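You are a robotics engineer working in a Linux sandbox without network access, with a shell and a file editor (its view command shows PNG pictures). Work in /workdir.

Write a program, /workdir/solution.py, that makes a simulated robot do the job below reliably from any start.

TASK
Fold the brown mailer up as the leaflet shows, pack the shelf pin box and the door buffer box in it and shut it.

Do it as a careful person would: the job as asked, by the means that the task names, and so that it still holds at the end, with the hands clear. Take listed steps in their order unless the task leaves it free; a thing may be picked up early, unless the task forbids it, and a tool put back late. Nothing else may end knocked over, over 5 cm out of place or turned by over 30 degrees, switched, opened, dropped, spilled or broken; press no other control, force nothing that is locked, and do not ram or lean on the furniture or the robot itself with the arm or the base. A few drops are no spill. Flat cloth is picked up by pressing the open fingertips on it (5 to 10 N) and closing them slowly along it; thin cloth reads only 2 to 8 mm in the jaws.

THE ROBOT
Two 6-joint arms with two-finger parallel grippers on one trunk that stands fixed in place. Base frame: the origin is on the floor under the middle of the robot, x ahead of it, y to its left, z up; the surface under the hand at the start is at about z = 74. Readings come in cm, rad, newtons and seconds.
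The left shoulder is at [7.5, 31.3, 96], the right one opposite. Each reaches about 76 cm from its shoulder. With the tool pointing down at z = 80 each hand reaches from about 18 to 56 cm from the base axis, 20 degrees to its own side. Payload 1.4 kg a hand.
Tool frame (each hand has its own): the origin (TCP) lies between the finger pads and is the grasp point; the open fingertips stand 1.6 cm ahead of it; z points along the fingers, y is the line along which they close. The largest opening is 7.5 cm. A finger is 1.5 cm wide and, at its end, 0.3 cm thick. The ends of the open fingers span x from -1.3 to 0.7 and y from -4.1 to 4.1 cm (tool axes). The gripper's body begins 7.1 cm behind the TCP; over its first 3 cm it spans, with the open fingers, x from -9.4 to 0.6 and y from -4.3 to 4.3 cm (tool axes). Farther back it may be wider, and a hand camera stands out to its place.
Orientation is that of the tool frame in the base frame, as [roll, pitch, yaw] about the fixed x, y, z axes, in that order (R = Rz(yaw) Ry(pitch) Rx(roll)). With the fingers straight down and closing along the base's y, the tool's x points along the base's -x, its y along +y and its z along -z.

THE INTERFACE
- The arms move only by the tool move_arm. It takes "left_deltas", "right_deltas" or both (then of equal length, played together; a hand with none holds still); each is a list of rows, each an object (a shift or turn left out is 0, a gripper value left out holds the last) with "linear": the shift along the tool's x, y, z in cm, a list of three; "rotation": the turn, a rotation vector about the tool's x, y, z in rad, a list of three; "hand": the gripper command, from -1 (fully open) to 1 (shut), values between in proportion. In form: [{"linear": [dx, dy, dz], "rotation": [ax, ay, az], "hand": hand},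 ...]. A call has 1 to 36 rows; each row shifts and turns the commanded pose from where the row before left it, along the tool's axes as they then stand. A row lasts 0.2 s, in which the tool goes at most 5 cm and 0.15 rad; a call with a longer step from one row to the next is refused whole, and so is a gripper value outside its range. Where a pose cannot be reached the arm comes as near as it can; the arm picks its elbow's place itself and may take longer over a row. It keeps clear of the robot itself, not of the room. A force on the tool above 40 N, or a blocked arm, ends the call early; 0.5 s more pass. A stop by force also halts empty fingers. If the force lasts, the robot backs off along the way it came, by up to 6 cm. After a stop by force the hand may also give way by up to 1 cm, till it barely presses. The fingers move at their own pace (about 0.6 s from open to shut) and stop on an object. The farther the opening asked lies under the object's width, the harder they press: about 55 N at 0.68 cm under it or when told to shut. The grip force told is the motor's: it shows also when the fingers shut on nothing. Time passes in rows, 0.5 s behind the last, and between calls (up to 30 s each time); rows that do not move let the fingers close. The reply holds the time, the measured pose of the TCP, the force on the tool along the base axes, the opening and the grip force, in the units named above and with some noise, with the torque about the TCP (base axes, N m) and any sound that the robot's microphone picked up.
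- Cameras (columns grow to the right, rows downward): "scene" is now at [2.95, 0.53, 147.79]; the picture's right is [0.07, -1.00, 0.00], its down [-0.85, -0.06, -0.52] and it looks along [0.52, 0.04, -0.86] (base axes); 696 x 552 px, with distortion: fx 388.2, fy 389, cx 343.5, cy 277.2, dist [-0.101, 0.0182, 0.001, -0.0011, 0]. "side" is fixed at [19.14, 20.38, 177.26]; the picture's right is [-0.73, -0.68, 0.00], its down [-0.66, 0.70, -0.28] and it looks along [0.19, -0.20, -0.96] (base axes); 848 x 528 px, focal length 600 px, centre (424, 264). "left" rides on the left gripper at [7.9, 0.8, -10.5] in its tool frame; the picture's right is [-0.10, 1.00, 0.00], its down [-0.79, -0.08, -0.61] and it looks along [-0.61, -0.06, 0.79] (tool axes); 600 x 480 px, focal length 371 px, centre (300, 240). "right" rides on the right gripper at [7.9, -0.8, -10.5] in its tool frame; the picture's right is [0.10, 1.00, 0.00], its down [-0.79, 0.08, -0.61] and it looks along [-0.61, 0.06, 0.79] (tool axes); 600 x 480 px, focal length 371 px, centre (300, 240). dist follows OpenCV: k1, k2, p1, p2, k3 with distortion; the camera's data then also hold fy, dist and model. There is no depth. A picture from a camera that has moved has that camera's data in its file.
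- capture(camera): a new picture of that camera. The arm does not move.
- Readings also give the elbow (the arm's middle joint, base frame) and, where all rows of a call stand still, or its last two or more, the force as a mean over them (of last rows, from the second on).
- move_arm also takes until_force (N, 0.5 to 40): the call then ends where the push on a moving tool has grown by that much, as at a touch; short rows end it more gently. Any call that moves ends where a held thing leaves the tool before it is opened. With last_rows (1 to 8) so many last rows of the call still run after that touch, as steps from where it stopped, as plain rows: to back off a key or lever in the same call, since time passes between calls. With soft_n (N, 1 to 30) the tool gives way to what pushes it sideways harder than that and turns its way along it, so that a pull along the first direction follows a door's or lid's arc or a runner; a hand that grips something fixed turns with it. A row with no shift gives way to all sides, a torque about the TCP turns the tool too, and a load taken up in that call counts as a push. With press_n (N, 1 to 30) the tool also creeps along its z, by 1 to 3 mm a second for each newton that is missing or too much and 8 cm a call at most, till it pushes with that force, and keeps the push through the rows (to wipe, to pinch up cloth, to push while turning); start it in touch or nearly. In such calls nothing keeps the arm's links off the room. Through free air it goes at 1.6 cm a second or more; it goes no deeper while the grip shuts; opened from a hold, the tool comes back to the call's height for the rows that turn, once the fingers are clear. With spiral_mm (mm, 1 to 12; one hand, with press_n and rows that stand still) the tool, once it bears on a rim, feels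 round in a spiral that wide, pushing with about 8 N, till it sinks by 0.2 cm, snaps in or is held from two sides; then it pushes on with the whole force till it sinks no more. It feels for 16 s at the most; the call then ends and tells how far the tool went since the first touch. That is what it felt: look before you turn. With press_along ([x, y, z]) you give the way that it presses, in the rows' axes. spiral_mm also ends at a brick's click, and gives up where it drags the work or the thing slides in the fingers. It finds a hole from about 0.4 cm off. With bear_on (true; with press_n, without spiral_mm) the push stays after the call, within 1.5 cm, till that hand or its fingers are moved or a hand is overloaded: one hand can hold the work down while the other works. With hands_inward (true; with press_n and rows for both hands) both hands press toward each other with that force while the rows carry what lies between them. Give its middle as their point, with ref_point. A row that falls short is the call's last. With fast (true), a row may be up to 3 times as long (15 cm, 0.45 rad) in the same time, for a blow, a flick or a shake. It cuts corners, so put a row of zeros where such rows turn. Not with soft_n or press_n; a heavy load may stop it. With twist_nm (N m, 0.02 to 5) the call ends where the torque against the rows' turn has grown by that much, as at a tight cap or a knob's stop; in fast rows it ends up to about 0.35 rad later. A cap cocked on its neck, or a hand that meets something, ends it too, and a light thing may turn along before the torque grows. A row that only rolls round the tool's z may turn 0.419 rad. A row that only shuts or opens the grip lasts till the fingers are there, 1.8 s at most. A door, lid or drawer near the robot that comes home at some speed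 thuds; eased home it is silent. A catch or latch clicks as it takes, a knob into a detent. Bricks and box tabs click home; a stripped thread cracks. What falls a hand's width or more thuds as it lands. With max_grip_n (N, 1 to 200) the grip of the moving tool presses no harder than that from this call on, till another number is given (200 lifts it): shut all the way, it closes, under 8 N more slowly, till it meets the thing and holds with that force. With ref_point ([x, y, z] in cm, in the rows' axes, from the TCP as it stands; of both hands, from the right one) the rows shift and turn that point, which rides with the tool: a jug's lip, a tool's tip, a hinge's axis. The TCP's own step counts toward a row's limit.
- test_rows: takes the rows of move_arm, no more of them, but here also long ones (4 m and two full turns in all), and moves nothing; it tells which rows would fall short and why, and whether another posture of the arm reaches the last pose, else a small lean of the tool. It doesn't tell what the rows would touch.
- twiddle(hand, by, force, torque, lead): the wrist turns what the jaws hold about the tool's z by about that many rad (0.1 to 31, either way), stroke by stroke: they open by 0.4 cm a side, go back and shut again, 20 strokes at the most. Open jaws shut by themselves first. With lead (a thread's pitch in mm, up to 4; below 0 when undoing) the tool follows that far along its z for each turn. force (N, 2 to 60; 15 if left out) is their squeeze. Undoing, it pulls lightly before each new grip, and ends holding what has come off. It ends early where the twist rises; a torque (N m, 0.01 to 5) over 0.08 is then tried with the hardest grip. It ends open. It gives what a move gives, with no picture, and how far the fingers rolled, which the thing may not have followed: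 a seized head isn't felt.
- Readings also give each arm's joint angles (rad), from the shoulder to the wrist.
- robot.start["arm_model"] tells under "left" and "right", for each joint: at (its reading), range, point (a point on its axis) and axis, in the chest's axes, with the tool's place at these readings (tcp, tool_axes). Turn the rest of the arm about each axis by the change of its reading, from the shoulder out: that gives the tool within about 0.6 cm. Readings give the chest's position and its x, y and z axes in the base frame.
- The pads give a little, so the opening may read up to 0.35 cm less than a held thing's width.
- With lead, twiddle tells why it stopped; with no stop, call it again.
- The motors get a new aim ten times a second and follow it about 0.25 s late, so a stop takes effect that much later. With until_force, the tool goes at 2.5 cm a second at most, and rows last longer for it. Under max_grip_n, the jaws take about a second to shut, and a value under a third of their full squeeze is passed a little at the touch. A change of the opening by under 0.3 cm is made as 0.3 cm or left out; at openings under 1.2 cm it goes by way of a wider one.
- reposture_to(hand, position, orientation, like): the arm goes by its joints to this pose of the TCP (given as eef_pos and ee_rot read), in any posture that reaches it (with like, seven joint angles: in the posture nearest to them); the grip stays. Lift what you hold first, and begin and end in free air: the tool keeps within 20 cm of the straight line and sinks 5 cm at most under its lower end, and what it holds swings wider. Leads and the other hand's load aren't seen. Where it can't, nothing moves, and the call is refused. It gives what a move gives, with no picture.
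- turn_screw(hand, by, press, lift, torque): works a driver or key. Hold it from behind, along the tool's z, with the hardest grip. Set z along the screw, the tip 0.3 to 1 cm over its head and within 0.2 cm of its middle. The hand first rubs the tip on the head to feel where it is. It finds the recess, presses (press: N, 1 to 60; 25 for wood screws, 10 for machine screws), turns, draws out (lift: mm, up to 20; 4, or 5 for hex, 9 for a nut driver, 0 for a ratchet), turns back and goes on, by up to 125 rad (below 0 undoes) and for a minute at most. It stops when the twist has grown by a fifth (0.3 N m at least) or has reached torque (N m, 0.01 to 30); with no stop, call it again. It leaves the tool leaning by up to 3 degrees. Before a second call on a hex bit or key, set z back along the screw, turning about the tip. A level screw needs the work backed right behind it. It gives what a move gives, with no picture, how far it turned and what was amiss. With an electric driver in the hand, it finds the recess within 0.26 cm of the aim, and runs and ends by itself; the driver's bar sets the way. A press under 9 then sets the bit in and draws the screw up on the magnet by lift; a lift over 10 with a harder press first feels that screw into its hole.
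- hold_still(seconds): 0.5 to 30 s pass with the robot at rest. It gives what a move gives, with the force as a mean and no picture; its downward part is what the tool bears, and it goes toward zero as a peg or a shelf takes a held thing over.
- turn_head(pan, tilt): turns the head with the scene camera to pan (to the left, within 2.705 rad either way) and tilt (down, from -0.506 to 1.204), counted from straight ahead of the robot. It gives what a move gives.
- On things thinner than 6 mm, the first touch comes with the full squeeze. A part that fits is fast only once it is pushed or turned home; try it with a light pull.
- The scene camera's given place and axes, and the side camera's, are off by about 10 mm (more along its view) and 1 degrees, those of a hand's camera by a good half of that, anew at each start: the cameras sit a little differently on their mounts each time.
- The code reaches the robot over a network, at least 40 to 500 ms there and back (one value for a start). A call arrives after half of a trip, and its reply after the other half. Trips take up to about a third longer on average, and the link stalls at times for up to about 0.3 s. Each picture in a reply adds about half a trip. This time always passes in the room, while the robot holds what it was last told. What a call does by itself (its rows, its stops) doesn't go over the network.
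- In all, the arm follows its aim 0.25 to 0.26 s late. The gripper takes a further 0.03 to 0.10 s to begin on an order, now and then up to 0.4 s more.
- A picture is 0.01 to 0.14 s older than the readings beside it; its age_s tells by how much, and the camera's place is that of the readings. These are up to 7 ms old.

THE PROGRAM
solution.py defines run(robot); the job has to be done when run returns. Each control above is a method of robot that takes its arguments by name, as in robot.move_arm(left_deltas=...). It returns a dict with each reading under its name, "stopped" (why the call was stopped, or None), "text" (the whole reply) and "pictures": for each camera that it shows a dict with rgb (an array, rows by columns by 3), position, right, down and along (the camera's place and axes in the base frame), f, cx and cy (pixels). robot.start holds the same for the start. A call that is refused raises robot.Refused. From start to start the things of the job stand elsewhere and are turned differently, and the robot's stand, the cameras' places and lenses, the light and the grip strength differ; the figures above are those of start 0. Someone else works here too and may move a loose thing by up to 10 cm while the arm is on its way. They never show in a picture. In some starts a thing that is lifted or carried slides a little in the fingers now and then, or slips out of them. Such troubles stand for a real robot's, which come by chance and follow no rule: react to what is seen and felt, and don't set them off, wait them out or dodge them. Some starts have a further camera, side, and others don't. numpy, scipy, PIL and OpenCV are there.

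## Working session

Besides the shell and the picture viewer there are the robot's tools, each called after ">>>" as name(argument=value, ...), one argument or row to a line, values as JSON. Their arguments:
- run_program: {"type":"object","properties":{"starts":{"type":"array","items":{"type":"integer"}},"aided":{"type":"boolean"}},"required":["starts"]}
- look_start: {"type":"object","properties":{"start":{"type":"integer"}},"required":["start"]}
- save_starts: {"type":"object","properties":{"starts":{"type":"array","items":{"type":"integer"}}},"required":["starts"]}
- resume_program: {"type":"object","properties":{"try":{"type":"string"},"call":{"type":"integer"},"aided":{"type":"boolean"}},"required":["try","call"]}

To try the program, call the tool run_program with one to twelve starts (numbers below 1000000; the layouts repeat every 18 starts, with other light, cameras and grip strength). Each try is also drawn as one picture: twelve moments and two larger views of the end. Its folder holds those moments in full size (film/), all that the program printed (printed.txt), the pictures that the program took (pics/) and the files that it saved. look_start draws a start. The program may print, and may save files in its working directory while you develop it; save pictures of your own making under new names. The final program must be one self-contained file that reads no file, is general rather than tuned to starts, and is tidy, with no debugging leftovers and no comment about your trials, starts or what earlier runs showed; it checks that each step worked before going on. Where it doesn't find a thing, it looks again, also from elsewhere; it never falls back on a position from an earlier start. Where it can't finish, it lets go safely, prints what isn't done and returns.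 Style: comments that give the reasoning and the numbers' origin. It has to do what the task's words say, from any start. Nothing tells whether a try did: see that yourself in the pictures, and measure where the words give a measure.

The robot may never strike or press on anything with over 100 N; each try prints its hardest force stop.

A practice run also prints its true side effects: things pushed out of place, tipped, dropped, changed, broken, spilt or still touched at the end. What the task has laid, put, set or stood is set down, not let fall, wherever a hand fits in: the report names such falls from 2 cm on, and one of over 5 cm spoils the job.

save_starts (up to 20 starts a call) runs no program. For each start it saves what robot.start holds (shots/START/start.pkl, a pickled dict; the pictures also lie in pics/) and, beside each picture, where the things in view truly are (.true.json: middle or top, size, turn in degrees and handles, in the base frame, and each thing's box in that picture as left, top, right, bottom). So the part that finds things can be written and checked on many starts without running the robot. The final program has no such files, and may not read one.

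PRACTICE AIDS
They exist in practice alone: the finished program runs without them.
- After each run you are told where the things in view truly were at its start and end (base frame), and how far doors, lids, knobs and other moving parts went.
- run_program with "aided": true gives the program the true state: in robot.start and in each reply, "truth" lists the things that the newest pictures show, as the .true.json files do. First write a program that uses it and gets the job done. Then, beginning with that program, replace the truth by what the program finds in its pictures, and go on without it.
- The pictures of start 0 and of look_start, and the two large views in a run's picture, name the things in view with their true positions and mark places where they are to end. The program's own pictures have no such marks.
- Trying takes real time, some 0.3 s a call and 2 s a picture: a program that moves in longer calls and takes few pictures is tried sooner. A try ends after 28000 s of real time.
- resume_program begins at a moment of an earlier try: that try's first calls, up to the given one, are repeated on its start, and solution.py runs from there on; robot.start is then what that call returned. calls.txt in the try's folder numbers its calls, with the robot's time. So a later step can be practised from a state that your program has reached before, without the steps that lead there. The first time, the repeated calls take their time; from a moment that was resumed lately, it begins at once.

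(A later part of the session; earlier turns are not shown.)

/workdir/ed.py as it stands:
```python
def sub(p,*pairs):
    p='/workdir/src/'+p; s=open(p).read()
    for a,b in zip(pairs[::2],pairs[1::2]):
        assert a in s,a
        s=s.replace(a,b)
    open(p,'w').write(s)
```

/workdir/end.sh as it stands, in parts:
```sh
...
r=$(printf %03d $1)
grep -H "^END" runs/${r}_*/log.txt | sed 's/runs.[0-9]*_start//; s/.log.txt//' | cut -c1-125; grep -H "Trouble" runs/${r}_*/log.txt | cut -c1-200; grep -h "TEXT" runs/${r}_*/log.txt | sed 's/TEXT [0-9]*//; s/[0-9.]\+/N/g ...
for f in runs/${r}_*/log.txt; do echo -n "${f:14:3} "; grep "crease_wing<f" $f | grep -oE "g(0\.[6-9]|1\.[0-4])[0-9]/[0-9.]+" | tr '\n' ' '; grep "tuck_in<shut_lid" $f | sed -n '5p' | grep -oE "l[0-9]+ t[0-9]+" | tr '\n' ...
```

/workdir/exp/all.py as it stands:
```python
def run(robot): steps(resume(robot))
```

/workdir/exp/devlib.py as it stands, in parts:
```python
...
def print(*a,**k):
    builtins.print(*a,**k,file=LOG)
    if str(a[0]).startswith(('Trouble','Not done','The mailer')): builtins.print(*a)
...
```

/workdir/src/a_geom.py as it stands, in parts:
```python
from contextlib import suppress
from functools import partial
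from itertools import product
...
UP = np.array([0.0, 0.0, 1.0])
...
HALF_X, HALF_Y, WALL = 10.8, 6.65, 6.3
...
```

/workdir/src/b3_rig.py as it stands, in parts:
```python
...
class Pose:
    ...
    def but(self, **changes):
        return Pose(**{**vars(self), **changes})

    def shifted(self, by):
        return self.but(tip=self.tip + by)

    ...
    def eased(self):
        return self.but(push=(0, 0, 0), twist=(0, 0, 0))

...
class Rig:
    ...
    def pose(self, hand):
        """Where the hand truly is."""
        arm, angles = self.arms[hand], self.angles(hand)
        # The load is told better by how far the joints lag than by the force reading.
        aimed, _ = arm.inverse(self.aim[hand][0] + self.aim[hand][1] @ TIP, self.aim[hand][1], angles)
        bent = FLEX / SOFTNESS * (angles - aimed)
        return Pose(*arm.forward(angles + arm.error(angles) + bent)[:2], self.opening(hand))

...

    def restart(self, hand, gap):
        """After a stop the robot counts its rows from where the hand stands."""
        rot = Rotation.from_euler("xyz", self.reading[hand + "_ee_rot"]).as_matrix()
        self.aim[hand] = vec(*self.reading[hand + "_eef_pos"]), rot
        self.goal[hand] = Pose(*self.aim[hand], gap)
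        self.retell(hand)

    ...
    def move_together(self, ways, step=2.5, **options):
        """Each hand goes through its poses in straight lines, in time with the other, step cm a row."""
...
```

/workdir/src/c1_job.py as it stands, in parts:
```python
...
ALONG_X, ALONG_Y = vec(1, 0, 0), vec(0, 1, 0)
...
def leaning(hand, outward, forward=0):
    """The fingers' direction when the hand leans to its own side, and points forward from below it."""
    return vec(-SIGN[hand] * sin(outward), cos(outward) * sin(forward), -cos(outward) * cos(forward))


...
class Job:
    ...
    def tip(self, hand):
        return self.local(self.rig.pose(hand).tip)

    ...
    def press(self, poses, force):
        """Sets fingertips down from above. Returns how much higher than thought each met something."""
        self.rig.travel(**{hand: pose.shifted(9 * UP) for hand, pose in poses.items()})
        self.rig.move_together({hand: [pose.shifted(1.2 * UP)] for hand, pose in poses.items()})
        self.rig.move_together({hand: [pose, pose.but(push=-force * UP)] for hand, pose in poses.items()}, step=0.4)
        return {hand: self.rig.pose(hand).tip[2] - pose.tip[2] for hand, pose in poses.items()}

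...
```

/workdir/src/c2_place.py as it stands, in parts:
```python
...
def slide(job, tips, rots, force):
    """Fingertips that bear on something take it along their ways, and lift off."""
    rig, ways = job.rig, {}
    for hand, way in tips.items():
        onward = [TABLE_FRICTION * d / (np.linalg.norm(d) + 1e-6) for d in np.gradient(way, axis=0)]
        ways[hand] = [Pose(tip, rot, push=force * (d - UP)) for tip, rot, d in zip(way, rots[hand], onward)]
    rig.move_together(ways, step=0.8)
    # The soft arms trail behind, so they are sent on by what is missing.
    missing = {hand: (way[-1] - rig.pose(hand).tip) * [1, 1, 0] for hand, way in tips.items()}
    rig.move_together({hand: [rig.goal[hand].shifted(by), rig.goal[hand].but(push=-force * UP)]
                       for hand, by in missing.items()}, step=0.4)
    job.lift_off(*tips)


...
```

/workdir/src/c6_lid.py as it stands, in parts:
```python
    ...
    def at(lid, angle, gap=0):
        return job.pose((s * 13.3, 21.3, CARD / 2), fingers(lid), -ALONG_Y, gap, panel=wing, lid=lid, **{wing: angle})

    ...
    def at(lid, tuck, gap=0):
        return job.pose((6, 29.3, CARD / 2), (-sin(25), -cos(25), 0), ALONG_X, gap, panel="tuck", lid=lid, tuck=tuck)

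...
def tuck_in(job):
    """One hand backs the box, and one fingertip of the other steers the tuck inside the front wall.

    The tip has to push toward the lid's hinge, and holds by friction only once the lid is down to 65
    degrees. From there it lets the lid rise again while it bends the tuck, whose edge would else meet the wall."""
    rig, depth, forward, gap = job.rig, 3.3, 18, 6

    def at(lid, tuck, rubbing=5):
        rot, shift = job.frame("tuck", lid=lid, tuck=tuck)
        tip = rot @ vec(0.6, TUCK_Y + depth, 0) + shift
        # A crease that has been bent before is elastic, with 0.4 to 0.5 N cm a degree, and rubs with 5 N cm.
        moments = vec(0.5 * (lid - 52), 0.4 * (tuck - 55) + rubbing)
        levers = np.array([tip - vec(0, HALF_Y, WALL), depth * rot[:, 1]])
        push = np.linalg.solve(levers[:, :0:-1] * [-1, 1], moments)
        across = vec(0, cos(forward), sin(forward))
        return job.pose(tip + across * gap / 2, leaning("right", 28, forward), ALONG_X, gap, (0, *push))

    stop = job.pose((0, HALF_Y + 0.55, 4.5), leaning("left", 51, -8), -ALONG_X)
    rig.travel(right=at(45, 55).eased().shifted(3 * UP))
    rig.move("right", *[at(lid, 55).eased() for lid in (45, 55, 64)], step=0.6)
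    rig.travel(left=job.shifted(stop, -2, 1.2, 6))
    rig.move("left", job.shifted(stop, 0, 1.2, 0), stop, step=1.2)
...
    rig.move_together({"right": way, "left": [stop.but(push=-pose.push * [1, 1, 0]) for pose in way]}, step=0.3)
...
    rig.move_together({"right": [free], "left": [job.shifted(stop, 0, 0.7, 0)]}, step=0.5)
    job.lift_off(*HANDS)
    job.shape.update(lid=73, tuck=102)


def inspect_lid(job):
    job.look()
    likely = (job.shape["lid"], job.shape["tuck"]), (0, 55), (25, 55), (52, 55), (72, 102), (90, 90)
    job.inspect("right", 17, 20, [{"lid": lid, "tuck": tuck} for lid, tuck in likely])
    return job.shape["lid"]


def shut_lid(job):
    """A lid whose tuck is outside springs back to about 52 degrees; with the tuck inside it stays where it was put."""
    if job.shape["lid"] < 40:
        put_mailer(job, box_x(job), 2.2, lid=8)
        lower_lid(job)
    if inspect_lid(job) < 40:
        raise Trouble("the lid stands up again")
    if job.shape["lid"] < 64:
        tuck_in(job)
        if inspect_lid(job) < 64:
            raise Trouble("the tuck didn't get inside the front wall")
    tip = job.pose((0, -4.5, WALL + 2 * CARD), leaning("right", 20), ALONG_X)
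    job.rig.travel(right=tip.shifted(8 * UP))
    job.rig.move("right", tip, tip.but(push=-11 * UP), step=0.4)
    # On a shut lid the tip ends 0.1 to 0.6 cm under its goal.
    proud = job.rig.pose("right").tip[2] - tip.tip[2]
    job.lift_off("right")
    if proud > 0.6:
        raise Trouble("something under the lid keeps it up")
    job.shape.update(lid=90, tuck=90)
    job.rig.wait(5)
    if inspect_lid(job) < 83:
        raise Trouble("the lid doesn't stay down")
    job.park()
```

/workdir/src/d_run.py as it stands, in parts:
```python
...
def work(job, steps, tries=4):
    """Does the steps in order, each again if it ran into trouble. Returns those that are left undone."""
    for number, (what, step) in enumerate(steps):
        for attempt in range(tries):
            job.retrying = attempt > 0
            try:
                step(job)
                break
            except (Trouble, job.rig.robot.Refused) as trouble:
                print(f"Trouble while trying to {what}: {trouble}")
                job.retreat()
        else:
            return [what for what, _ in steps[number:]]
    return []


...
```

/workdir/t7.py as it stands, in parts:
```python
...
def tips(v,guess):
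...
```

```bash
cd /workdir && for s in 632 633 637; do grep -E "tuck_in<|lower_lid<|INSPECT lid|shut_lid<f" runs/093_start$s/log.txt | sed 's/E90,90,90,90.*//; s/<shut_lid//' | cut -c1-170; echo; done
```

```text
#362 lower_lid r -0.4,5.3,25.4 e-0.4,-0.3,0.7 F-2,3,2 g3.41/0.0 | T 42.7 -0.4 -91 f90 b91 l2 t55 
#363 lower_lid r -0.3,5.3,21.4 e-0.3,-0.4,0.7 F-4,4,3 g3.41/0.1 | T 42.7 -0.4 -91 f90 b91 l4 t63 
#365 lower_lid r -0.3,-6.4,8.3 e-0.3,-0.1,0.7 F1,-0,3 g3.41/0.0 | T 42.7 -0.4 -91 f90 b91 l82 t55 
#367 lower_lid r -0.2,-3.6,18.4 e-0.2,-0.4,0.3 F-0,1,-2 g3.41/0.2 | T 42.7 -0.4 -91 f90 b91 l51 t55 
  INSPECT lid 52.8(51.3) tuck 55.4(54.6)
#373 tuck_in r 0.5,-3.4,19.5 e-0.1,-0.4,0.4 F-4,4,1 g5.98/0.0 | T 42.7 -0.4 -91 f90 b91 l51 t55 
#374 tuck_in r 0.5,-5.6,12.2 e-0.1,-0.5,0.6 F-1,1,2 g5.98/0.1 | T 42.7 -0.4 -91 f90 b91 l62 t55 
#375 tuck_in l -2.2,8.3,10.5 e-0.2,-0.1,-0.0 F-1,-7,1 g0.00/45.2 | T 42.7 -0.4 -91 f90 b91 l62 t55 
#376 tuck_in l -0.0,7.5,4.2 e-0.0,0.3,-0.3 F1,7,-1 g0.00/45.5 | T 42.6 -0.4 -91 f90 b91 l62 t55 
#377 tuck_in r 1.1,-2.8,9.5 e0.5,0.1,0.8 F1,-1,2 g5.99/1.2 l 0.2,6.5,4.5 e0.2,-0.7,-0.0 F1,7,2 g0.00/45.6 | T 42.1 -0.7 -85 f90 b91 l63 t121 
#378 tuck_in r 0.7,-4.7,9.5 e0.1,-0.2,0.4 F1,-0,-0 g5.98/0.1 l 0.1,7.8,4.4 e0.1,-0.1,-0.1 F-1,-6,1 g0.00/45.1 | T 42.2 -0.5 -85 f90 b91 l64 t103 
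  INSPECT lid 65.9(64.4) tuck 99.9(103.2)
#385 shut_lid<f r -0.0,-4.8,15.5 e-0.0,-0.3,0.6 F-0,-1,1 g0.00/40.7 | T 42.2 -0.5 -85 f90 b91 l64 t103 
#386 shut_lid<f r 0.2,-5.3,6.9 e0.2,-0.8,-0.0 F1,-1,2 g0.00/40.6 | T 42.2 -0.6 -85 f89 b91 l89 t90 
  INSPECT lid 89.3(89.4) tuck 90.0(90.3)

#365 lower_lid r -0.2,5.7,24.9 e-0.2,0.0,0.1 F3,-3,-2 g3.39/0.0 | T 41.9 -0.1 -90 f90 b91 l2 t55 
#366 lower_lid r -0.2,5.8,21.0 e-0.2,0.1,0.3 F-4,6,4 g3.39/0.0 | T 41.9 -0.1 -90 f90 b91 l3 t64 
#368 lower_lid r -0.5,-6.1,8.1 e-0.5,0.2,0.5 F-0,1,4 g3.39/0.0 | T 41.9 -0.1 -90 f90 b91 l82 t55 
#370 lower_lid r -0.3,-3.1,18.1 e-0.3,0.1,-0.0 F1,-2,-2 g3.39/0.1 | T 41.9 -0.1 -90 f90 b91 l51 t55 
  INSPECT lid 52.5(51.2) tuck 57.8(54.9)
#376 tuck_in r 0.4,-2.9,19.2 e-0.2,0.0,0.1 F-2,2,0 g5.95/0.0 | T 41.9 -0.1 -90 f90 b91 l51 t55 
#377 tuck_in r 0.3,-5.1,11.9 e-0.3,-0.0,0.3 F1,-0,3 g5.95/0.1 | T 41.9 -0.1 -90 f90 b91 l63 t55 
#378 tuck_in l -2.1,7.7,10.2 e-0.1,-0.7,-0.3 F-0,-7,0 g0.00/41.9 | T 41.9 -0.1 -90 f90 b91 l63 t55 
#379 tuck_in l 0.2,7.3,4.4 e0.2,0.1,-0.1 F2,7,-2 g0.00/41.8 | T 41.8 -0.1 -90 f90 b91 l63 t56 
#380 tuck_in r 0.9,-2.4,9.0 e0.3,0.5,0.3 F1,-3,3 g5.98/1.4 l 0.4,6.2,4.6 e0.4,-1.0,0.1 F-0,6,3 g0.00/41.2 | T 41.2 -0.3 -85 f90 b91 l64 t124 
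#381 tuck_in r 0.4,-4.2,9.3 e-0.2,0.3,0.2 F-2,4,-1 g5.95/0.0 l 0.2,7.2,4.6 e0.2,-0.7,0.1 F0,-2,-0 g0.00/41.2 | T 41.2 -0.2 -86 f90 b91 l65 t103 
  INSPECT lid 65.9(64.6) tuck 99.5(103.3)
#388 shut_lid<f r -0.3,-4.1,15.3 e-0.3,0.4,0.4 F0,-0,1 g0.00/39.5 | T 41.2 -0.2 -86 f90 b91 l65 t103 
#389 shut_lid<f r -0.2,-4.8,6.6 e-0.2,-0.3,-0.3 F0,-2,1 g0.00/39.7 | T 41.2 -0.2 -86 f89 b91 l90 t90 
  INSPECT lid 90.1(90.6) tuck 90.0(89.1)

#364 lower_lid r 0.1,6.1,24.8 e0.1,0.5,0.1 F3,-3,-4 g3.42/0.1 | T 43.4 0.9 -92 f90 b91 l3 t55 
#365 lower_lid r 0.0,6.0,20.9 e0.0,0.4,0.2 F-2,4,6 g3.42/0.1 | T 43.4 0.9 -92 f90 b91 l3 t73 
#367 lower_lid r 0.1,-6.0,7.7 e0.1,0.3,0.1 F1,0,4 g3.42/0.0 | T 43.4 0.9 -92 f90 b91 l84 t54 
#369 lower_lid r -0.1,-2.9,18.0 e-0.1,0.3,-0.2 F1,-0,-2 g3.42/0.1 | T 43.7 0.9 -91 f90 b91 l53 t54 
  INSPECT lid 54.3(53.2) tuck 54.7(54.5)
#375 tuck_in r 0.9,-2.5,19.0 e0.3,0.4,-0.2 F-3,3,2 g5.98/0.0 | T 43.7 0.9 -91 f90 b91 l53 t54 
#376 tuck_in r 0.7,-4.7,11.9 e0.1,0.4,0.3 F1,-2,2 g5.98/0.1 | T 43.7 0.9 -91 f90 b91 l65 t54 
#377 tuck_in l -2.1,8.2,10.1 e-0.1,-0.2,-0.4 F-1,-9,1 g0.00/38.2 | T 43.7 0.9 -91 f90 b91 l66 t54 
#378 tuck_in l 0.2,7.7,4.3 e0.2,0.5,-0.2 F0,8,-2 g0.00/38.2 | T 43.6 0.9 -91 f90 b91 l66 t55 
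#379 tuck_in r 1.7,-2.9,8.3 e1.1,-0.0,-0.4 F1,-4,2 g6.02/2.0 l 0.4,7.3,4.6 e0.4,0.1,0.1 F-2,-2,2 g0.00/38.7 | T 43.8 0.5 -86 f90 b91 l76 t108 
#380 tuck_in r 0.7,-4.3,8.9 e0.1,0.2,-0.2 F0,-0,-1 g5.98/0.0 l 0.1,8.0,4.5 e0.1,0.1,-0.0 F-2,-9,1 g0.00/38.6 | T 43.8 0.6 -86 f90 b91 l76 t100 
  INSPECT lid 76.3(75.8) tuck 89.0(100.3)
#387 shut_lid<f r 0.2,-4.1,14.7 e0.2,0.4,-0.2 F-3,5,1 g0.00/38.2 | T 43.8 0.6 -86 f90 b91 l76 t100 
#388 shut_lid<f r 0.1,-4.2,6.5 e0.1,0.3,-0.4 F1,-3,7 g0.00/38.5 | T 43.8 0.6 -86 f89 b91 l91 t88 
  INSPECT lid 88.5(91.1) tuck 90.0(88.5)
```

```bash
cd /workdir && python3 - <<'EOF'
from ed import sub
sub('c2_place.py', """    # The soft arms trail behind, so they are sent on by what is missing.
    missing = {hand: (way[-1] - rig.pose(hand).tip) * [1, 1, 0] for hand, way in tips.items()}
""", """    # The soft arms trail behind, so they are sent on by what is missing. Over 2 cm is left for the next pull.
    missing = {hand: np.clip(way[-1] - rig.pose(hand).tip, -2, 2) * [1, 1, 0] for hand, way in tips.items()}
""")
sub('c6_lid.py', """    stop = job.pose((0, HALF_Y + 0.55, 4.5), leaning("left", 51, -8), -ALONG_X)
""", """    def steer(*poses):
        rig.move_together({"right": poses, "left": [stop.but(push=-pose.push * [1, 1, 0]) for pose in poses]}, step=0.3)

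    stop = job.pose((0, HALF_Y + 0.55, 4.5), leaning("left", 51, -8), -ALONG_X)
""", """    way = [at(*a) for a in ((64, 62), (63, 72), (57, 85), (52, 100), (52, 117), (61, 118), (69, 109, -3))]
    rig.move_together({"right": way, "left": [stop.but(push=-pose.push * [1, 1, 0]) for pose in way]}, step=0.3)
    free = job.shifted(at(69, 102).eased(), 0, -1.2, 0.3)
""", """    steer(*[at(*a) for a in ((64, 62), (63, 72), (57, 85), (52, 100), (52, 117), (61, 118), (69, 109, -3))])
    # The last bit ends just over the wall, so the tip's height is put right by the readings.
    high = rig.above_goal("right")
    steer(at(72, 105, -5).shifted(-high * UP))
    free = job.shifted(at(72, 101).eased(), 0, -1.2, 0.5 - high)
""", """    if job.shape["lid"] < 64:
        tuck_in(job)
        if inspect_lid(job) < 64:
""", """    if job.shape["lid"] < 62:
        tuck_in(job)
        if inspect_lid(job) < 62:
""", """    # On a shut lid the tip ends 0.1 to 0.6 cm under its goal.
    proud = job.rig.pose("right").tip[2] - tip.tip[2]
""", """    proud = job.rig.above_goal("right")
""", """    if inspect_lid(job) < 83:
""", """    # For its last few degrees the lid is hidden behind the rim; the fingertip has felt those.
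    if inspect_lid(job) < 80:
""")
sub('b3_rig.py', '''    def restart(self, hand, gap):''', '''    def above_goal(self, hand):
        return self.pose(hand).tip[2] - self.goal[hand].tip[2]

    def restart(self, hand, gap):''')
sub('c1_job.py', """        return {hand: self.rig.pose(hand).tip[2] - pose.tip[2] for hand, pose in poses.items()}""",
 """        return {hand: self.rig.above_goal(hand) for hand in poses}""")
sub('d_run.py', """            except (Trouble, job.rig.robot.Refused) as trouble:
""", """            # A picture with nothing of use in it leaves empty arrays, and so ends in one of the last three.
            except (Trouble, job.rig.robot.Refused, ValueError, IndexError, cv2.error) as trouble:
""")
sub('a_geom.py', "from contextlib import suppress\n", '''"""Folds the brown mailer up, packs the shelf pin box and the door buffer box in it, and shuts it.

The order is the leaflet's: back and front wall, ears, sides, and after the packing the wings,
the tuck and the lid.

The mailer is modelled as stiff panels joined by creases. Fitting that model's outline to a
picture tells where the mailer lies and how far a crease is bent. The flat blank also serves
to calibrate the arms and the cameras, whose readings are some degrees off.

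The arms are soft and have no force sensor, so a hand pushes by being aimed beyond what it
touches. Each step checks its result by sight, touch or sound, and is tried again if need be.
"""

from contextlib import suppress
''')
EOF
./mk.sh exp/all.py && python3 -m pyflakes --version 2>/dev/null; cat src/*.py > /tmp/final.py; python3 - <<'EOF'
import ast,re
s=open('/tmp/final.py').read(); t=ast.parse(s)
names=[n.name for n in ast.walk(t) if isinstance(n,(ast.FunctionDef,ast.ClassDef))]+[x.id for n in t.body if isinstance(n,ast.Assign) for x in ast.walk(n.targets[0]) if isinstance(x,ast.Name)]
print('used once:',[n for n in set(names) if len(re.findall(r'\b'+n+r'\b',s))<2])
print('long:',[(i+1,len(l)) for i,l in enumerate(s.split('\n')) if len(l)>130], len(s.split('\n')))
EOF
```

```text
used once: []
long: [(520, 133), (992, 131), (1236, 131), (1248, 138), (1300, 138), (1669, 139)] 1831
```

```bash
cd /workdir && ls && cat mk.sh end.sh && wc -l src/*.py && ls runs | tail -15
```

```text
__pycache__
chk.py
dev.py
dry.py
ed.py
end.sh
ev.py
exp
kin.py
l.sh
last.sh
lg.sh
lib0.py
mk.sh
mont.py
old
pics
reach.py
rect.py
runs
shots
side.sh
solution.py
src
start0
sum.sh
t1.py
t10.py
t11.py
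t12.py
t13.py
t14.py
t15.py
t16.py
t17.py
t18.py
t19.py
t2.py
t20.py
t21.py
t22.py
t23.py
t24.py
t3.py
t4.py
t5.py
t6.py
t7.py
t8.py
t9.py
t_insp.py
t_insp2.py
t_insp3.py
t_link.py
t_reach.py
t_reach2.py
tab.py
v
#!/bin/bash
# dev build: src + dev helpers + experiment file [run number, call to resume from]
cd /workdir; cat src/*.py exp/devlib.py "$1" > solution.py
if [ -n "$2" ]; then python3 - "$2" "$3" >> solution.py <<'X'
import sys,glob,pickle
d=sorted(glob.glob('/workdir/runs/%03d_*'%int(sys.argv[1])))
d=[x for x in d if len(sys.argv[1].split())==1][-1] if len(d)==1 else [x for x in d if x.endswith('start'+__import__('os').environ['S'])][0]
S=pickle.load(open(d+'/state.pkl','rb')); n=int(sys.argv[2])
print('RESUME_CALL=%d\nRESUME_STATE=%r'%(n,S[n])); print(d,file=sys.stderr)
X
fi
python3 -m py_compile solution.py
#!/bin/bash
r=$(printf %03d $1)
grep -H "^END" runs/${r}_*/log.txt | sed 's/runs.[0-9]*_start//; s/.log.txt//' | cut -c1-125; grep -H "Trouble" runs/${r}_*/log.txt | cut -c1-200; grep -h "TEXT" runs/${r}_*/log.txt | sed 's/TEXT [0-9]*//; s/[0-9.]\+/N/g' | sort | uniq -c | sort -rn | head -20 | cut -c1-200
for f in runs/${r}_*/log.txt; do echo -n "${f:14:3} "; grep "crease_wing<f" $f | grep -oE "g(0\.[6-9]|1\.[0-4])[0-9]/[0-9.]+" | tr '\n' ' '; grep "tuck_in<shut_lid" $f | sed -n '5p' | grep -oE "l[0-9]+ t[0-9]+" | tr '\n' ' '; grep "INSPECT lid" $f | awk '{printf $3" "}'; echo; done
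  124 src/a_geom.py
  158 src/b1_vision.py
   67 src/b2_arm.py
  226 src/b3_rig.py
  143 src/b4_find.py
   61 src/b5_things.py
  166 src/c1_job.py
  174 src/c2_place.py
  213 src/c3_walls.py
  217 src/c4_sides.py
   92 src/c5_pack.py
  149 src/c6_lid.py
   40 src/d_run.py
 1830 total
090_start301
091_start301
092_start301
093_start632
093_start633
093_start636
093_start637
093_start638
093_start639
093_start640
093_start641
093_start642
093_start644
093_start645
093_start646
```

```bash
cd /workdir && cat src/a_geom.py src/b1_vision.py src/b2_arm.py
```

```text
"""Folds the brown mailer up, packs the shelf pin box and the door buffer box in it, and shuts it.

The order is the leaflet's: back and front wall, ears, sides, and after the packing the wings,
the tuck and the lid.

The mailer is modelled as stiff panels joined by creases. Fitting that model's outline to a
picture tells where the mailer lies and how far a crease is bent. The flat blank also serves
to calibrate the arms and the cameras, whose readings are some degrees off.

The arms are soft and have no force sensor, so a hand pushes by being aimed beyond what it
touches. Each step checks its result by sight, touch or sound, and is tried again if need be.
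"""

from contextlib import suppress
from functools import partial
from itertools import product

import cv2
import numpy as np
from scipy.spatial.transform import Rotation

# ---------------------------------------------------------------- geometry
# Lengths are in cm and angles in degrees unless a name says otherwise.

TABLE = 74.0
UP = np.array([0.0, 0.0, 1.0])


def vec(*values):
    return np.array(values, float)


def unit(v):
    return np.asarray(v, float) / np.linalg.norm(v)


def sin(degrees):
    return np.sin(np.radians(degrees))


def cos(degrees):
    return np.cos(np.radians(degrees))


def wrap(degrees, period=360):
    return (degrees + period / 2) % period - period / 2


def exp_rot(w):
    """Rotation matrix of a rotation vector in rad."""
    return cv2.Rodrigues(np.asarray(w, float))[0]


def log_rot(matrix):
    return Rotation.from_matrix(matrix).as_rotvec()


def turn(axis, degrees):
    return exp_rot(unit(axis) * np.radians(degrees))


def axes(z, x):
    """Tool axes with the fingers along z and the camera's side as near to x as may be."""
    z = unit(z)
    x = unit(x - z * np.dot(x, z))
    return np.stack([x, np.cross(z, x), z], 1)


# ---------------------------------------------------------------- the blank
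# Mailer frame: origin on the table under the middle of the base, x to the right,
# y toward the lid. The outline was traced from a rectified picture of the flat blank.

CARD = 0.3
HALF_X, HALF_Y, WALL = 10.8, 6.65, 6.3
EAR_X, EAR = 10.48, 6.15
RIM_X, INNER_X, SIDE_X = 17.1, 17.8, 23.85
LID_Y, TUCK_Y, TUCK = 12.95, 25.95, 5.7
WING_X, WING = 9.65, 5.45


def blank_panels():
    """name -> (parent, point on the crease, crease axis, convex outline); parents come first."""
    def both(half):
        return half + [(-x, y) for x, y in half[::-1]]

    panels = {
        "base": (None, None, None, both([(HALF_X, -HALF_Y), (HALF_X, HALF_Y)])),
        "front": ("base", (0, -HALF_Y), (-1, 0, 0), both([(EAR_X, -LID_Y), (EAR_X, -HALF_Y)])),
        "back": ("base", (0, HALF_Y), (1, 0, 0), both([(EAR_X, HALF_Y), (EAR_X, LID_Y)])),
        "lid": ("back", (0, LID_Y), (1, 0, 0), both([(WING_X, LID_Y), (WING_X, TUCK_Y)])),
        "tuck": ("lid", (0, TUCK_Y), (1, 0, 0),
                 both([(9.27, TUCK_Y), (9.27, 29.8), (9.0, 30.7), (8.3, 31.4), (7.4, TUCK_Y + TUCK)])),
    }
    ear = [(EAR_X, 7.0), (EAR_X + EAR, 7.0), (EAR_X + EAR, 11.1), (14.3, 12.45), (EAR_X, 12.75)]
    right = {
        "front ear": ("front", EAR_X, [(x, -y) for x, y in ear]),
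        "back ear": ("back", EAR_X, ear),
        "outer": ("base", HALF_X, [(HALF_X, -6.7), (RIM_X, -6.7), (RIM_X, 6.7), (HALF_X, 6.7)]),
        "rim": ("outer", RIM_X, [(RIM_X, -6.35), (INNER_X, -6.35), (INNER_X, 6.35), (RIM_X, 6.35)]),
        "inner": ("rim", INNER_X, [(INNER_X, -6.35), (SIDE_X, -6.1), (SIDE_X, 6.1), (INNER_X, 6.35)]),
        "wing": ("lid", WING_X, [(WING_X, 13.15), (10.9, 13.5), (12.2, 14.35), (13.5, 15.8),
                                 (WING_X + WING, 18.5), (WING_X + WING, 23.4), (WING_X, 25.25)]),
    }
    for side, s in (("right", 1), ("left", -1)):
        for name, (parent, x0, outline) in right.items():
            parent = parent if parent in panels else f"{side} {parent}"
            panels[f"{side} {name}"] = (parent, (s * x0, 0), (0, -s, 0), [(s * x, y) for x, y in outline])
    return panels


PANELS = blank_panels()


def placements(shape):
    """name -> (R, t) that takes a point of the flat blank to the base frame.

    shape holds the mailer's x, y and yaw, and the angle of each crease that isn't flat."""
    out = {"base": (turn(UP, shape["yaw"]), vec(shape["x"], shape["y"], TABLE))}
    for name, (parent, point, axis, _) in PANELS.items():
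        if parent:
            rot, shift = out[parent]
            bend, pivot = turn(axis, shape.get(name, 0)), vec(*point, CARD / 2)
            out[name] = (rot @ bend, rot @ (pivot - bend @ pivot) + shift)
    return out


# ---------------------------------------------------------------- seeing

def warmth_of(rgb):
    """Red against blue, relative to the brightness, so that shadows drop out."""
    smooth = cv2.GaussianBlur(rgb, (0, 0), 0.8)
    return (smooth[..., 0] - smooth[..., 2]) / (smooth.sum(2) + 20)


def white_balanced(rgb):
    """Takes out a camera's colour cast. Of the least warm part of a picture, the lighter half is the grey table."""
    warmth, light = warmth_of(rgb), rgb.max(2)
    low, high = np.percentile(warmth[light < 250], (8, 32))
    grey = (warmth >= low) & (warmth <= high) & (light < 250)
    # In the sRGB curve, a gain on the light is a gain on the value plus 14.
    cast = rgb[grey & (light >= np.median(light[grey]))].mean(0) + 14
    balanced = np.maximum((rgb + 14) * (cast.mean() / cast) - 14, 0)
    # A channel at the end of its range may have been as light as the lightest, so white stays white.
    clipped = np.clip((rgb - 235) / 15, 0, 1)
    return balanced + clipped * (balanced.max(2, keepdims=True) - balanced)


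class View:
    """A picture with its camera, and how much each pixel looks like brown card."""

    def __init__(self, picture):
        self.rgb = white_balanced(picture["rgb"].astype(np.float32))
        self.warmth = warmth_of(self.rgb)
        self.position = vec(*picture["position"])
        given = np.array([picture["right"], picture["down"], picture["along"]], float).T
        u, _, vt = np.linalg.svd(given)
        self.axes = u @ vt
        self.focal = vec(picture["f"], picture.get("fy", picture["f"]))
        self.centre = vec(picture["cx"], picture["cy"])
        self.dist = picture.get("dist", [0] * 5)
        self.slack = 12 if self.position[2] > 135 else 60       # pixels that an outline may be off
        self.hidden = np.zeros(self.rgb.shape[:2], np.uint8)

    def project(self, points, camera=None):
        position, rot = camera or (self.position, self.axes)
        d = (points - position) @ rot
        x, y = (d[..., i] / np.maximum(d[..., 2], 1) for i in (0, 1))
        k1, k2, p1, p2, k3 = self.dist
        r2 = np.minimum(x * x + y * y, 2)
        gain = 1 + k1 * r2 + k2 * r2 ** 2 + k3 * r2 ** 3
        bent = [x * gain + 2 * p1 * x * y + p2 * (r2 + 2 * x * x), y * gain + p1 * (r2 + 2 * y * y) + 2 * p2 * x * y]
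        return np.stack(bent, -1) * self.focal + self.centre


def sample(image, uv, outside=0):
    uv = uv.astype(np.float32)
    return cv2.remap(image, uv[..., 0], uv[..., 1], cv2.INTER_LINEAR, borderValue=outside)


def fill_hull(mask, uv, value=1):
    hull = cv2.convexHull(np.round(np.clip(uv, -5000, 5000) * 16).astype(np.int32))
    cv2.fillConvexPoly(mask, hull, value, shift=4)


def slab(name):
    """A panel's corners on both faces of the flat card."""
    return np.array([(x, y, z) for z in (0, CARD) for x, y in PANELS[name][3]])


def edge_points(name, spacing=0.6):
    """Points along a panel's edges, on both faces, each with a second one a little farther along."""
    corners = np.array(PANELS[name][3])
    pairs = []
    for a, b in zip(corners, np.roll(corners, -1, 0)):
        count = max(1, round(np.linalg.norm(b - a) / spacing))
        for t in (np.arange(count) + 0.5) / count:
            p = a + (b - a) * t
            pairs += [[(*p, z), (*(p + 0.1 * unit(b - a)), z)] for z in (0, CARD)]
    return np.array(pairs)


SLABS = {name: slab(name) for name in PANELS}
EDGES = {name: edge_points(name) for name in PANELS}


def mailer_edges(shape):
    placed = placements(shape)
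    return np.concatenate([EDGES[name] @ rot.T + shift for name, (rot, shift) in placed.items()])


def match_outline(view, camera, shape, reach):
    """Pairs the outline of the mailer, as modelled, with the nearest step from card to table.

    Returns the model points' indices, the pixels found, the normals there, and the
    number of points that should have been in sight."""
    mask = np.zeros(view.warmth.shape, np.uint8)
    middles = []
    for name, (rot, shift) in placements(shape).items():
        corners = SLABS[name] @ rot.T + shift
        fill_hull(mask, view.project(corners, camera))
        middles += [corners.mean(0)] * len(EDGES[name])
    points = mailer_edges(shape)
    uv = view.project(points, camera)
    along, uv = uv[:, 1] - uv[:, 0], uv[:, 0]
    normal = along[:, ::-1] * [1, -1] / (np.linalg.norm(along, axis=1, keepdims=True) + 1e-9)
    normal *= np.sign(np.sum(normal * (uv - view.project(np.array(middles), camera)), 1))[:, None]
    outside = uv[:, None] + normal[:, None] * vec(1.6, 3.5)[:, None]
    free = (sample(mask, outside, 1) == 0).all(1) & (sample(view.hidden, outside, 1) == 0).all(1)
    index = np.flatnonzero(free & ((points[:, 0] - camera[0]) @ camera[1][:, 2] > 3))
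    if not len(index):
        return index, np.zeros((0, 2)), np.zeros((0, 2)), 0
    steps = np.arange(-reach - 3, reach + 3.1, 0.5)
    rays = uv[index, None] + normal[index, None] * steps[:, None]
    sideways = normal[index, None, ::-1] * [1, -1]
    # The weakest of three parallel rays counts, which drops edges that run another way.
    profiles = [sample(view.warmth, rays + k * sideways) for k in (-3, 0, 3)]
    drop = np.min([p[:, :-8] - p[:, 8:] for p in profiles], 0)
    blocked = sample(view.hidden, rays, 1) > 0
    drop[blocked[:, :-8] | blocked[:, 8:]] = 0
    best = np.argmax(drop * (1 - 0.4 * np.abs(steps[4:-4]) / reach), 1)
    rows = np.arange(len(index))
    window = np.clip(best[:, None] + np.arange(-4, 5), 0, drop.shape[1] - 1)
    weight = np.maximum(drop[rows[:, None], window], 0) ** 2 + 1e-12
    offset = (weight * steps[4:-4][window]).sum(1) / weight.sum(1)
    good = drop[rows, best] > 0.04
    found = uv[index] + normal[index] * offset[:, None]
    return index[good], found[good], normal[index][good], len(index)


def fit_outline(views, model, spread, reaches, extra=lambda p: np.zeros(0), begin=0):
    """Least squares on outlines. model(p) gives the mailer's shape and each view's camera.

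    spread is the standard deviation that p has about zero beforehand; extra(p) gives further
    misses in pixels. Returns p and, for each view, the share of the outline in sight that
    lies where the fit puts it."""
    p = np.zeros(len(spread)) + begin
    for reach in reaches:
        shape, cameras = model(p)
        matches = [match_outline(v, c, shape, min(reach, v.slack)) for v, c in zip(views, cameras)]

        def misses(q):
            shape, cameras = model(q)
            points = mailer_edges(shape)[:, 0]
            return [np.sum((v.project(points[index], c) - found) * normal, 1)
                    for v, c, (index, found, normal, _) in zip(views, cameras, matches)] + [extra(q)]

        miss = np.concatenate(misses(p))
        slope = np.stack([(np.concatenate(misses(p + d)) - miss) * 100 for d in np.diag(spread) / 100], 1)
        step = np.zeros(len(p))
        for _ in range(8):
            # Neighbouring points err together, so each counts as if 3 px uncertain.
            weight = 1 / (1 + ((miss + slope @ step) / max(reach / 4, 0.8)) ** 2) ** 2 / 9
            weight[len(weight) - len(extra(p)):] = 1
            normal = slope.T * weight
            step = -np.linalg.solve(normal @ slope + np.eye(len(p)), normal @ miss + p / spread)
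        p = p + step * spread
    return p, [np.sum(np.abs(m) < 1.5) / max(match[3], 1) for m, match in zip(misses(p), matches)]


def nudged(camera, p):
    """A camera or tool pose, shifted by p[:3] and turned by p[3:] (rad) along its own axes."""
    return camera[0] + camera[1] @ p[:3], camera[1] @ exp_rot(p[3:6])


# ---------------------------------------------------------------- the arms

HANDS = ("left", "right")
SIGN = {"left": -1, "right": 1}     # of x in the mailer frame
JOINTS = [0, 1, 3, 4, 5, 6]         # the third of the seven readings is no joint
TIP = vec(0.1, 0, 1.6)              # midway between the fingers' ends, in the tool frame
OPEN = 7.5
# Found by pressing a fingertip on the table: how far each joint stays behind its
# aim, and how far it bends on top of what it reads, in rad for each N cm.
SOFTNESS = 0.01 / vec(300, 360, 350, 20, 16, 10)
FLEX = 0.01 / vec(1500, 1800, 1200, 150, 90, 100)
WEIGHT = vec(0, 0, -10)             # of wrist and gripper, in N


class Arm:
    """One arm's kinematics. Angles called true have the zero errors and the bending added."""

    def __init__(self, model, chest):
        self.rest = vec(*model["at"])[JOINTS]
        self.limits = np.array(model["range"], float)[JOINTS].T
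        self.points = np.array(model["point"], float)[JOINTS] + chest
        self.axes = np.array([unit(a) for a in np.array(model["axis"], float)[JOINTS]])
        u, _, vt = np.linalg.svd(np.array(model["tool_axes"], float).T)
        self.tool = vec(*model["tcp"]) + chest, u @ vt
        self.zero = np.zeros(6)

    def forward(self, angles):
        """The tip's place, the tool's axes, and the Jacobian (tip's shift, then turn)."""
        rot, shift = np.eye(3), np.zeros(3)
        points, spins = np.zeros((6, 3)), np.zeros((6, 3))
        for i in range(6):
            points[i], spins[i] = rot @ self.points[i] + shift, rot @ self.axes[i]
            step = exp_rot(spins[i] * (angles[i] - self.rest[i]))
            rot, shift = step @ rot, step @ (shift - points[i]) + points[i]
        tip = rot @ (self.tool[0] + self.tool[1] @ TIP) + shift
        return tip, rot @ self.tool[1], np.hstack([np.cross(spins, tip - points), spins]).T

    def inverse(self, tip, rot, angles):
        """Angles for a pose, from a guess near them, and by how many cm they miss it."""
        scale = vec(1, 1, 1, 20, 20, 20)
        for _ in range(40):
            at, axes_at, jacobian = self.forward(angles)
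            miss = np.r_[tip - at, cv2.Rodrigues(rot @ axes_at.T)[0].ravel()] * scale
            if np.abs(miss).max() < 0.005:
                break
            jacobian = jacobian * scale[:, None]
            step = np.linalg.solve(jacobian.T @ jacobian + 0.3 * np.eye(6), jacobian.T @ miss)
            angles = np.clip(angles + step * min(1, 0.4 / np.abs(step).max()), *self.limits)
        return angles, np.linalg.norm(miss)

    def facing(self, tip, rot):
        """A guess for inverse: elbow up, turned toward the place, the wrist rolled to suit."""
        out = tip - 25 * rot[:, 2] - self.points[0]
        angles = vec(np.arctan2(out[1], out[0]) * self.axes[0, 2], 0.6, 1.7, 0.8, np.pi / 2, 0)
        _, at, jacobian = self.forward(angles)
        swung = exp_rot(np.cross(at[:, 2], rot[:, 2])) @ at
        roll = np.arctan2(np.cross(swung[:, 0], rot[:, 0]) @ rot[:, 2], swung[:, 0] @ rot[:, 0])
        angles[5] = roll * np.sign(jacobian[3:, 5] @ at[:, 2])
        return np.clip(angles, *self.limits)

    def error(self, angles, zero=None):
        """True angles less read ones, for the unloaded arm."""
        _, rot, jacobian = self.forward(angles)
        torque = jacobian.T @ np.r_[WEIGHT, np.cross(-15.6 * rot[:, 2], WEIGHT)]
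        return (self.zero if zero is None else zero) + FLEX * torque
```

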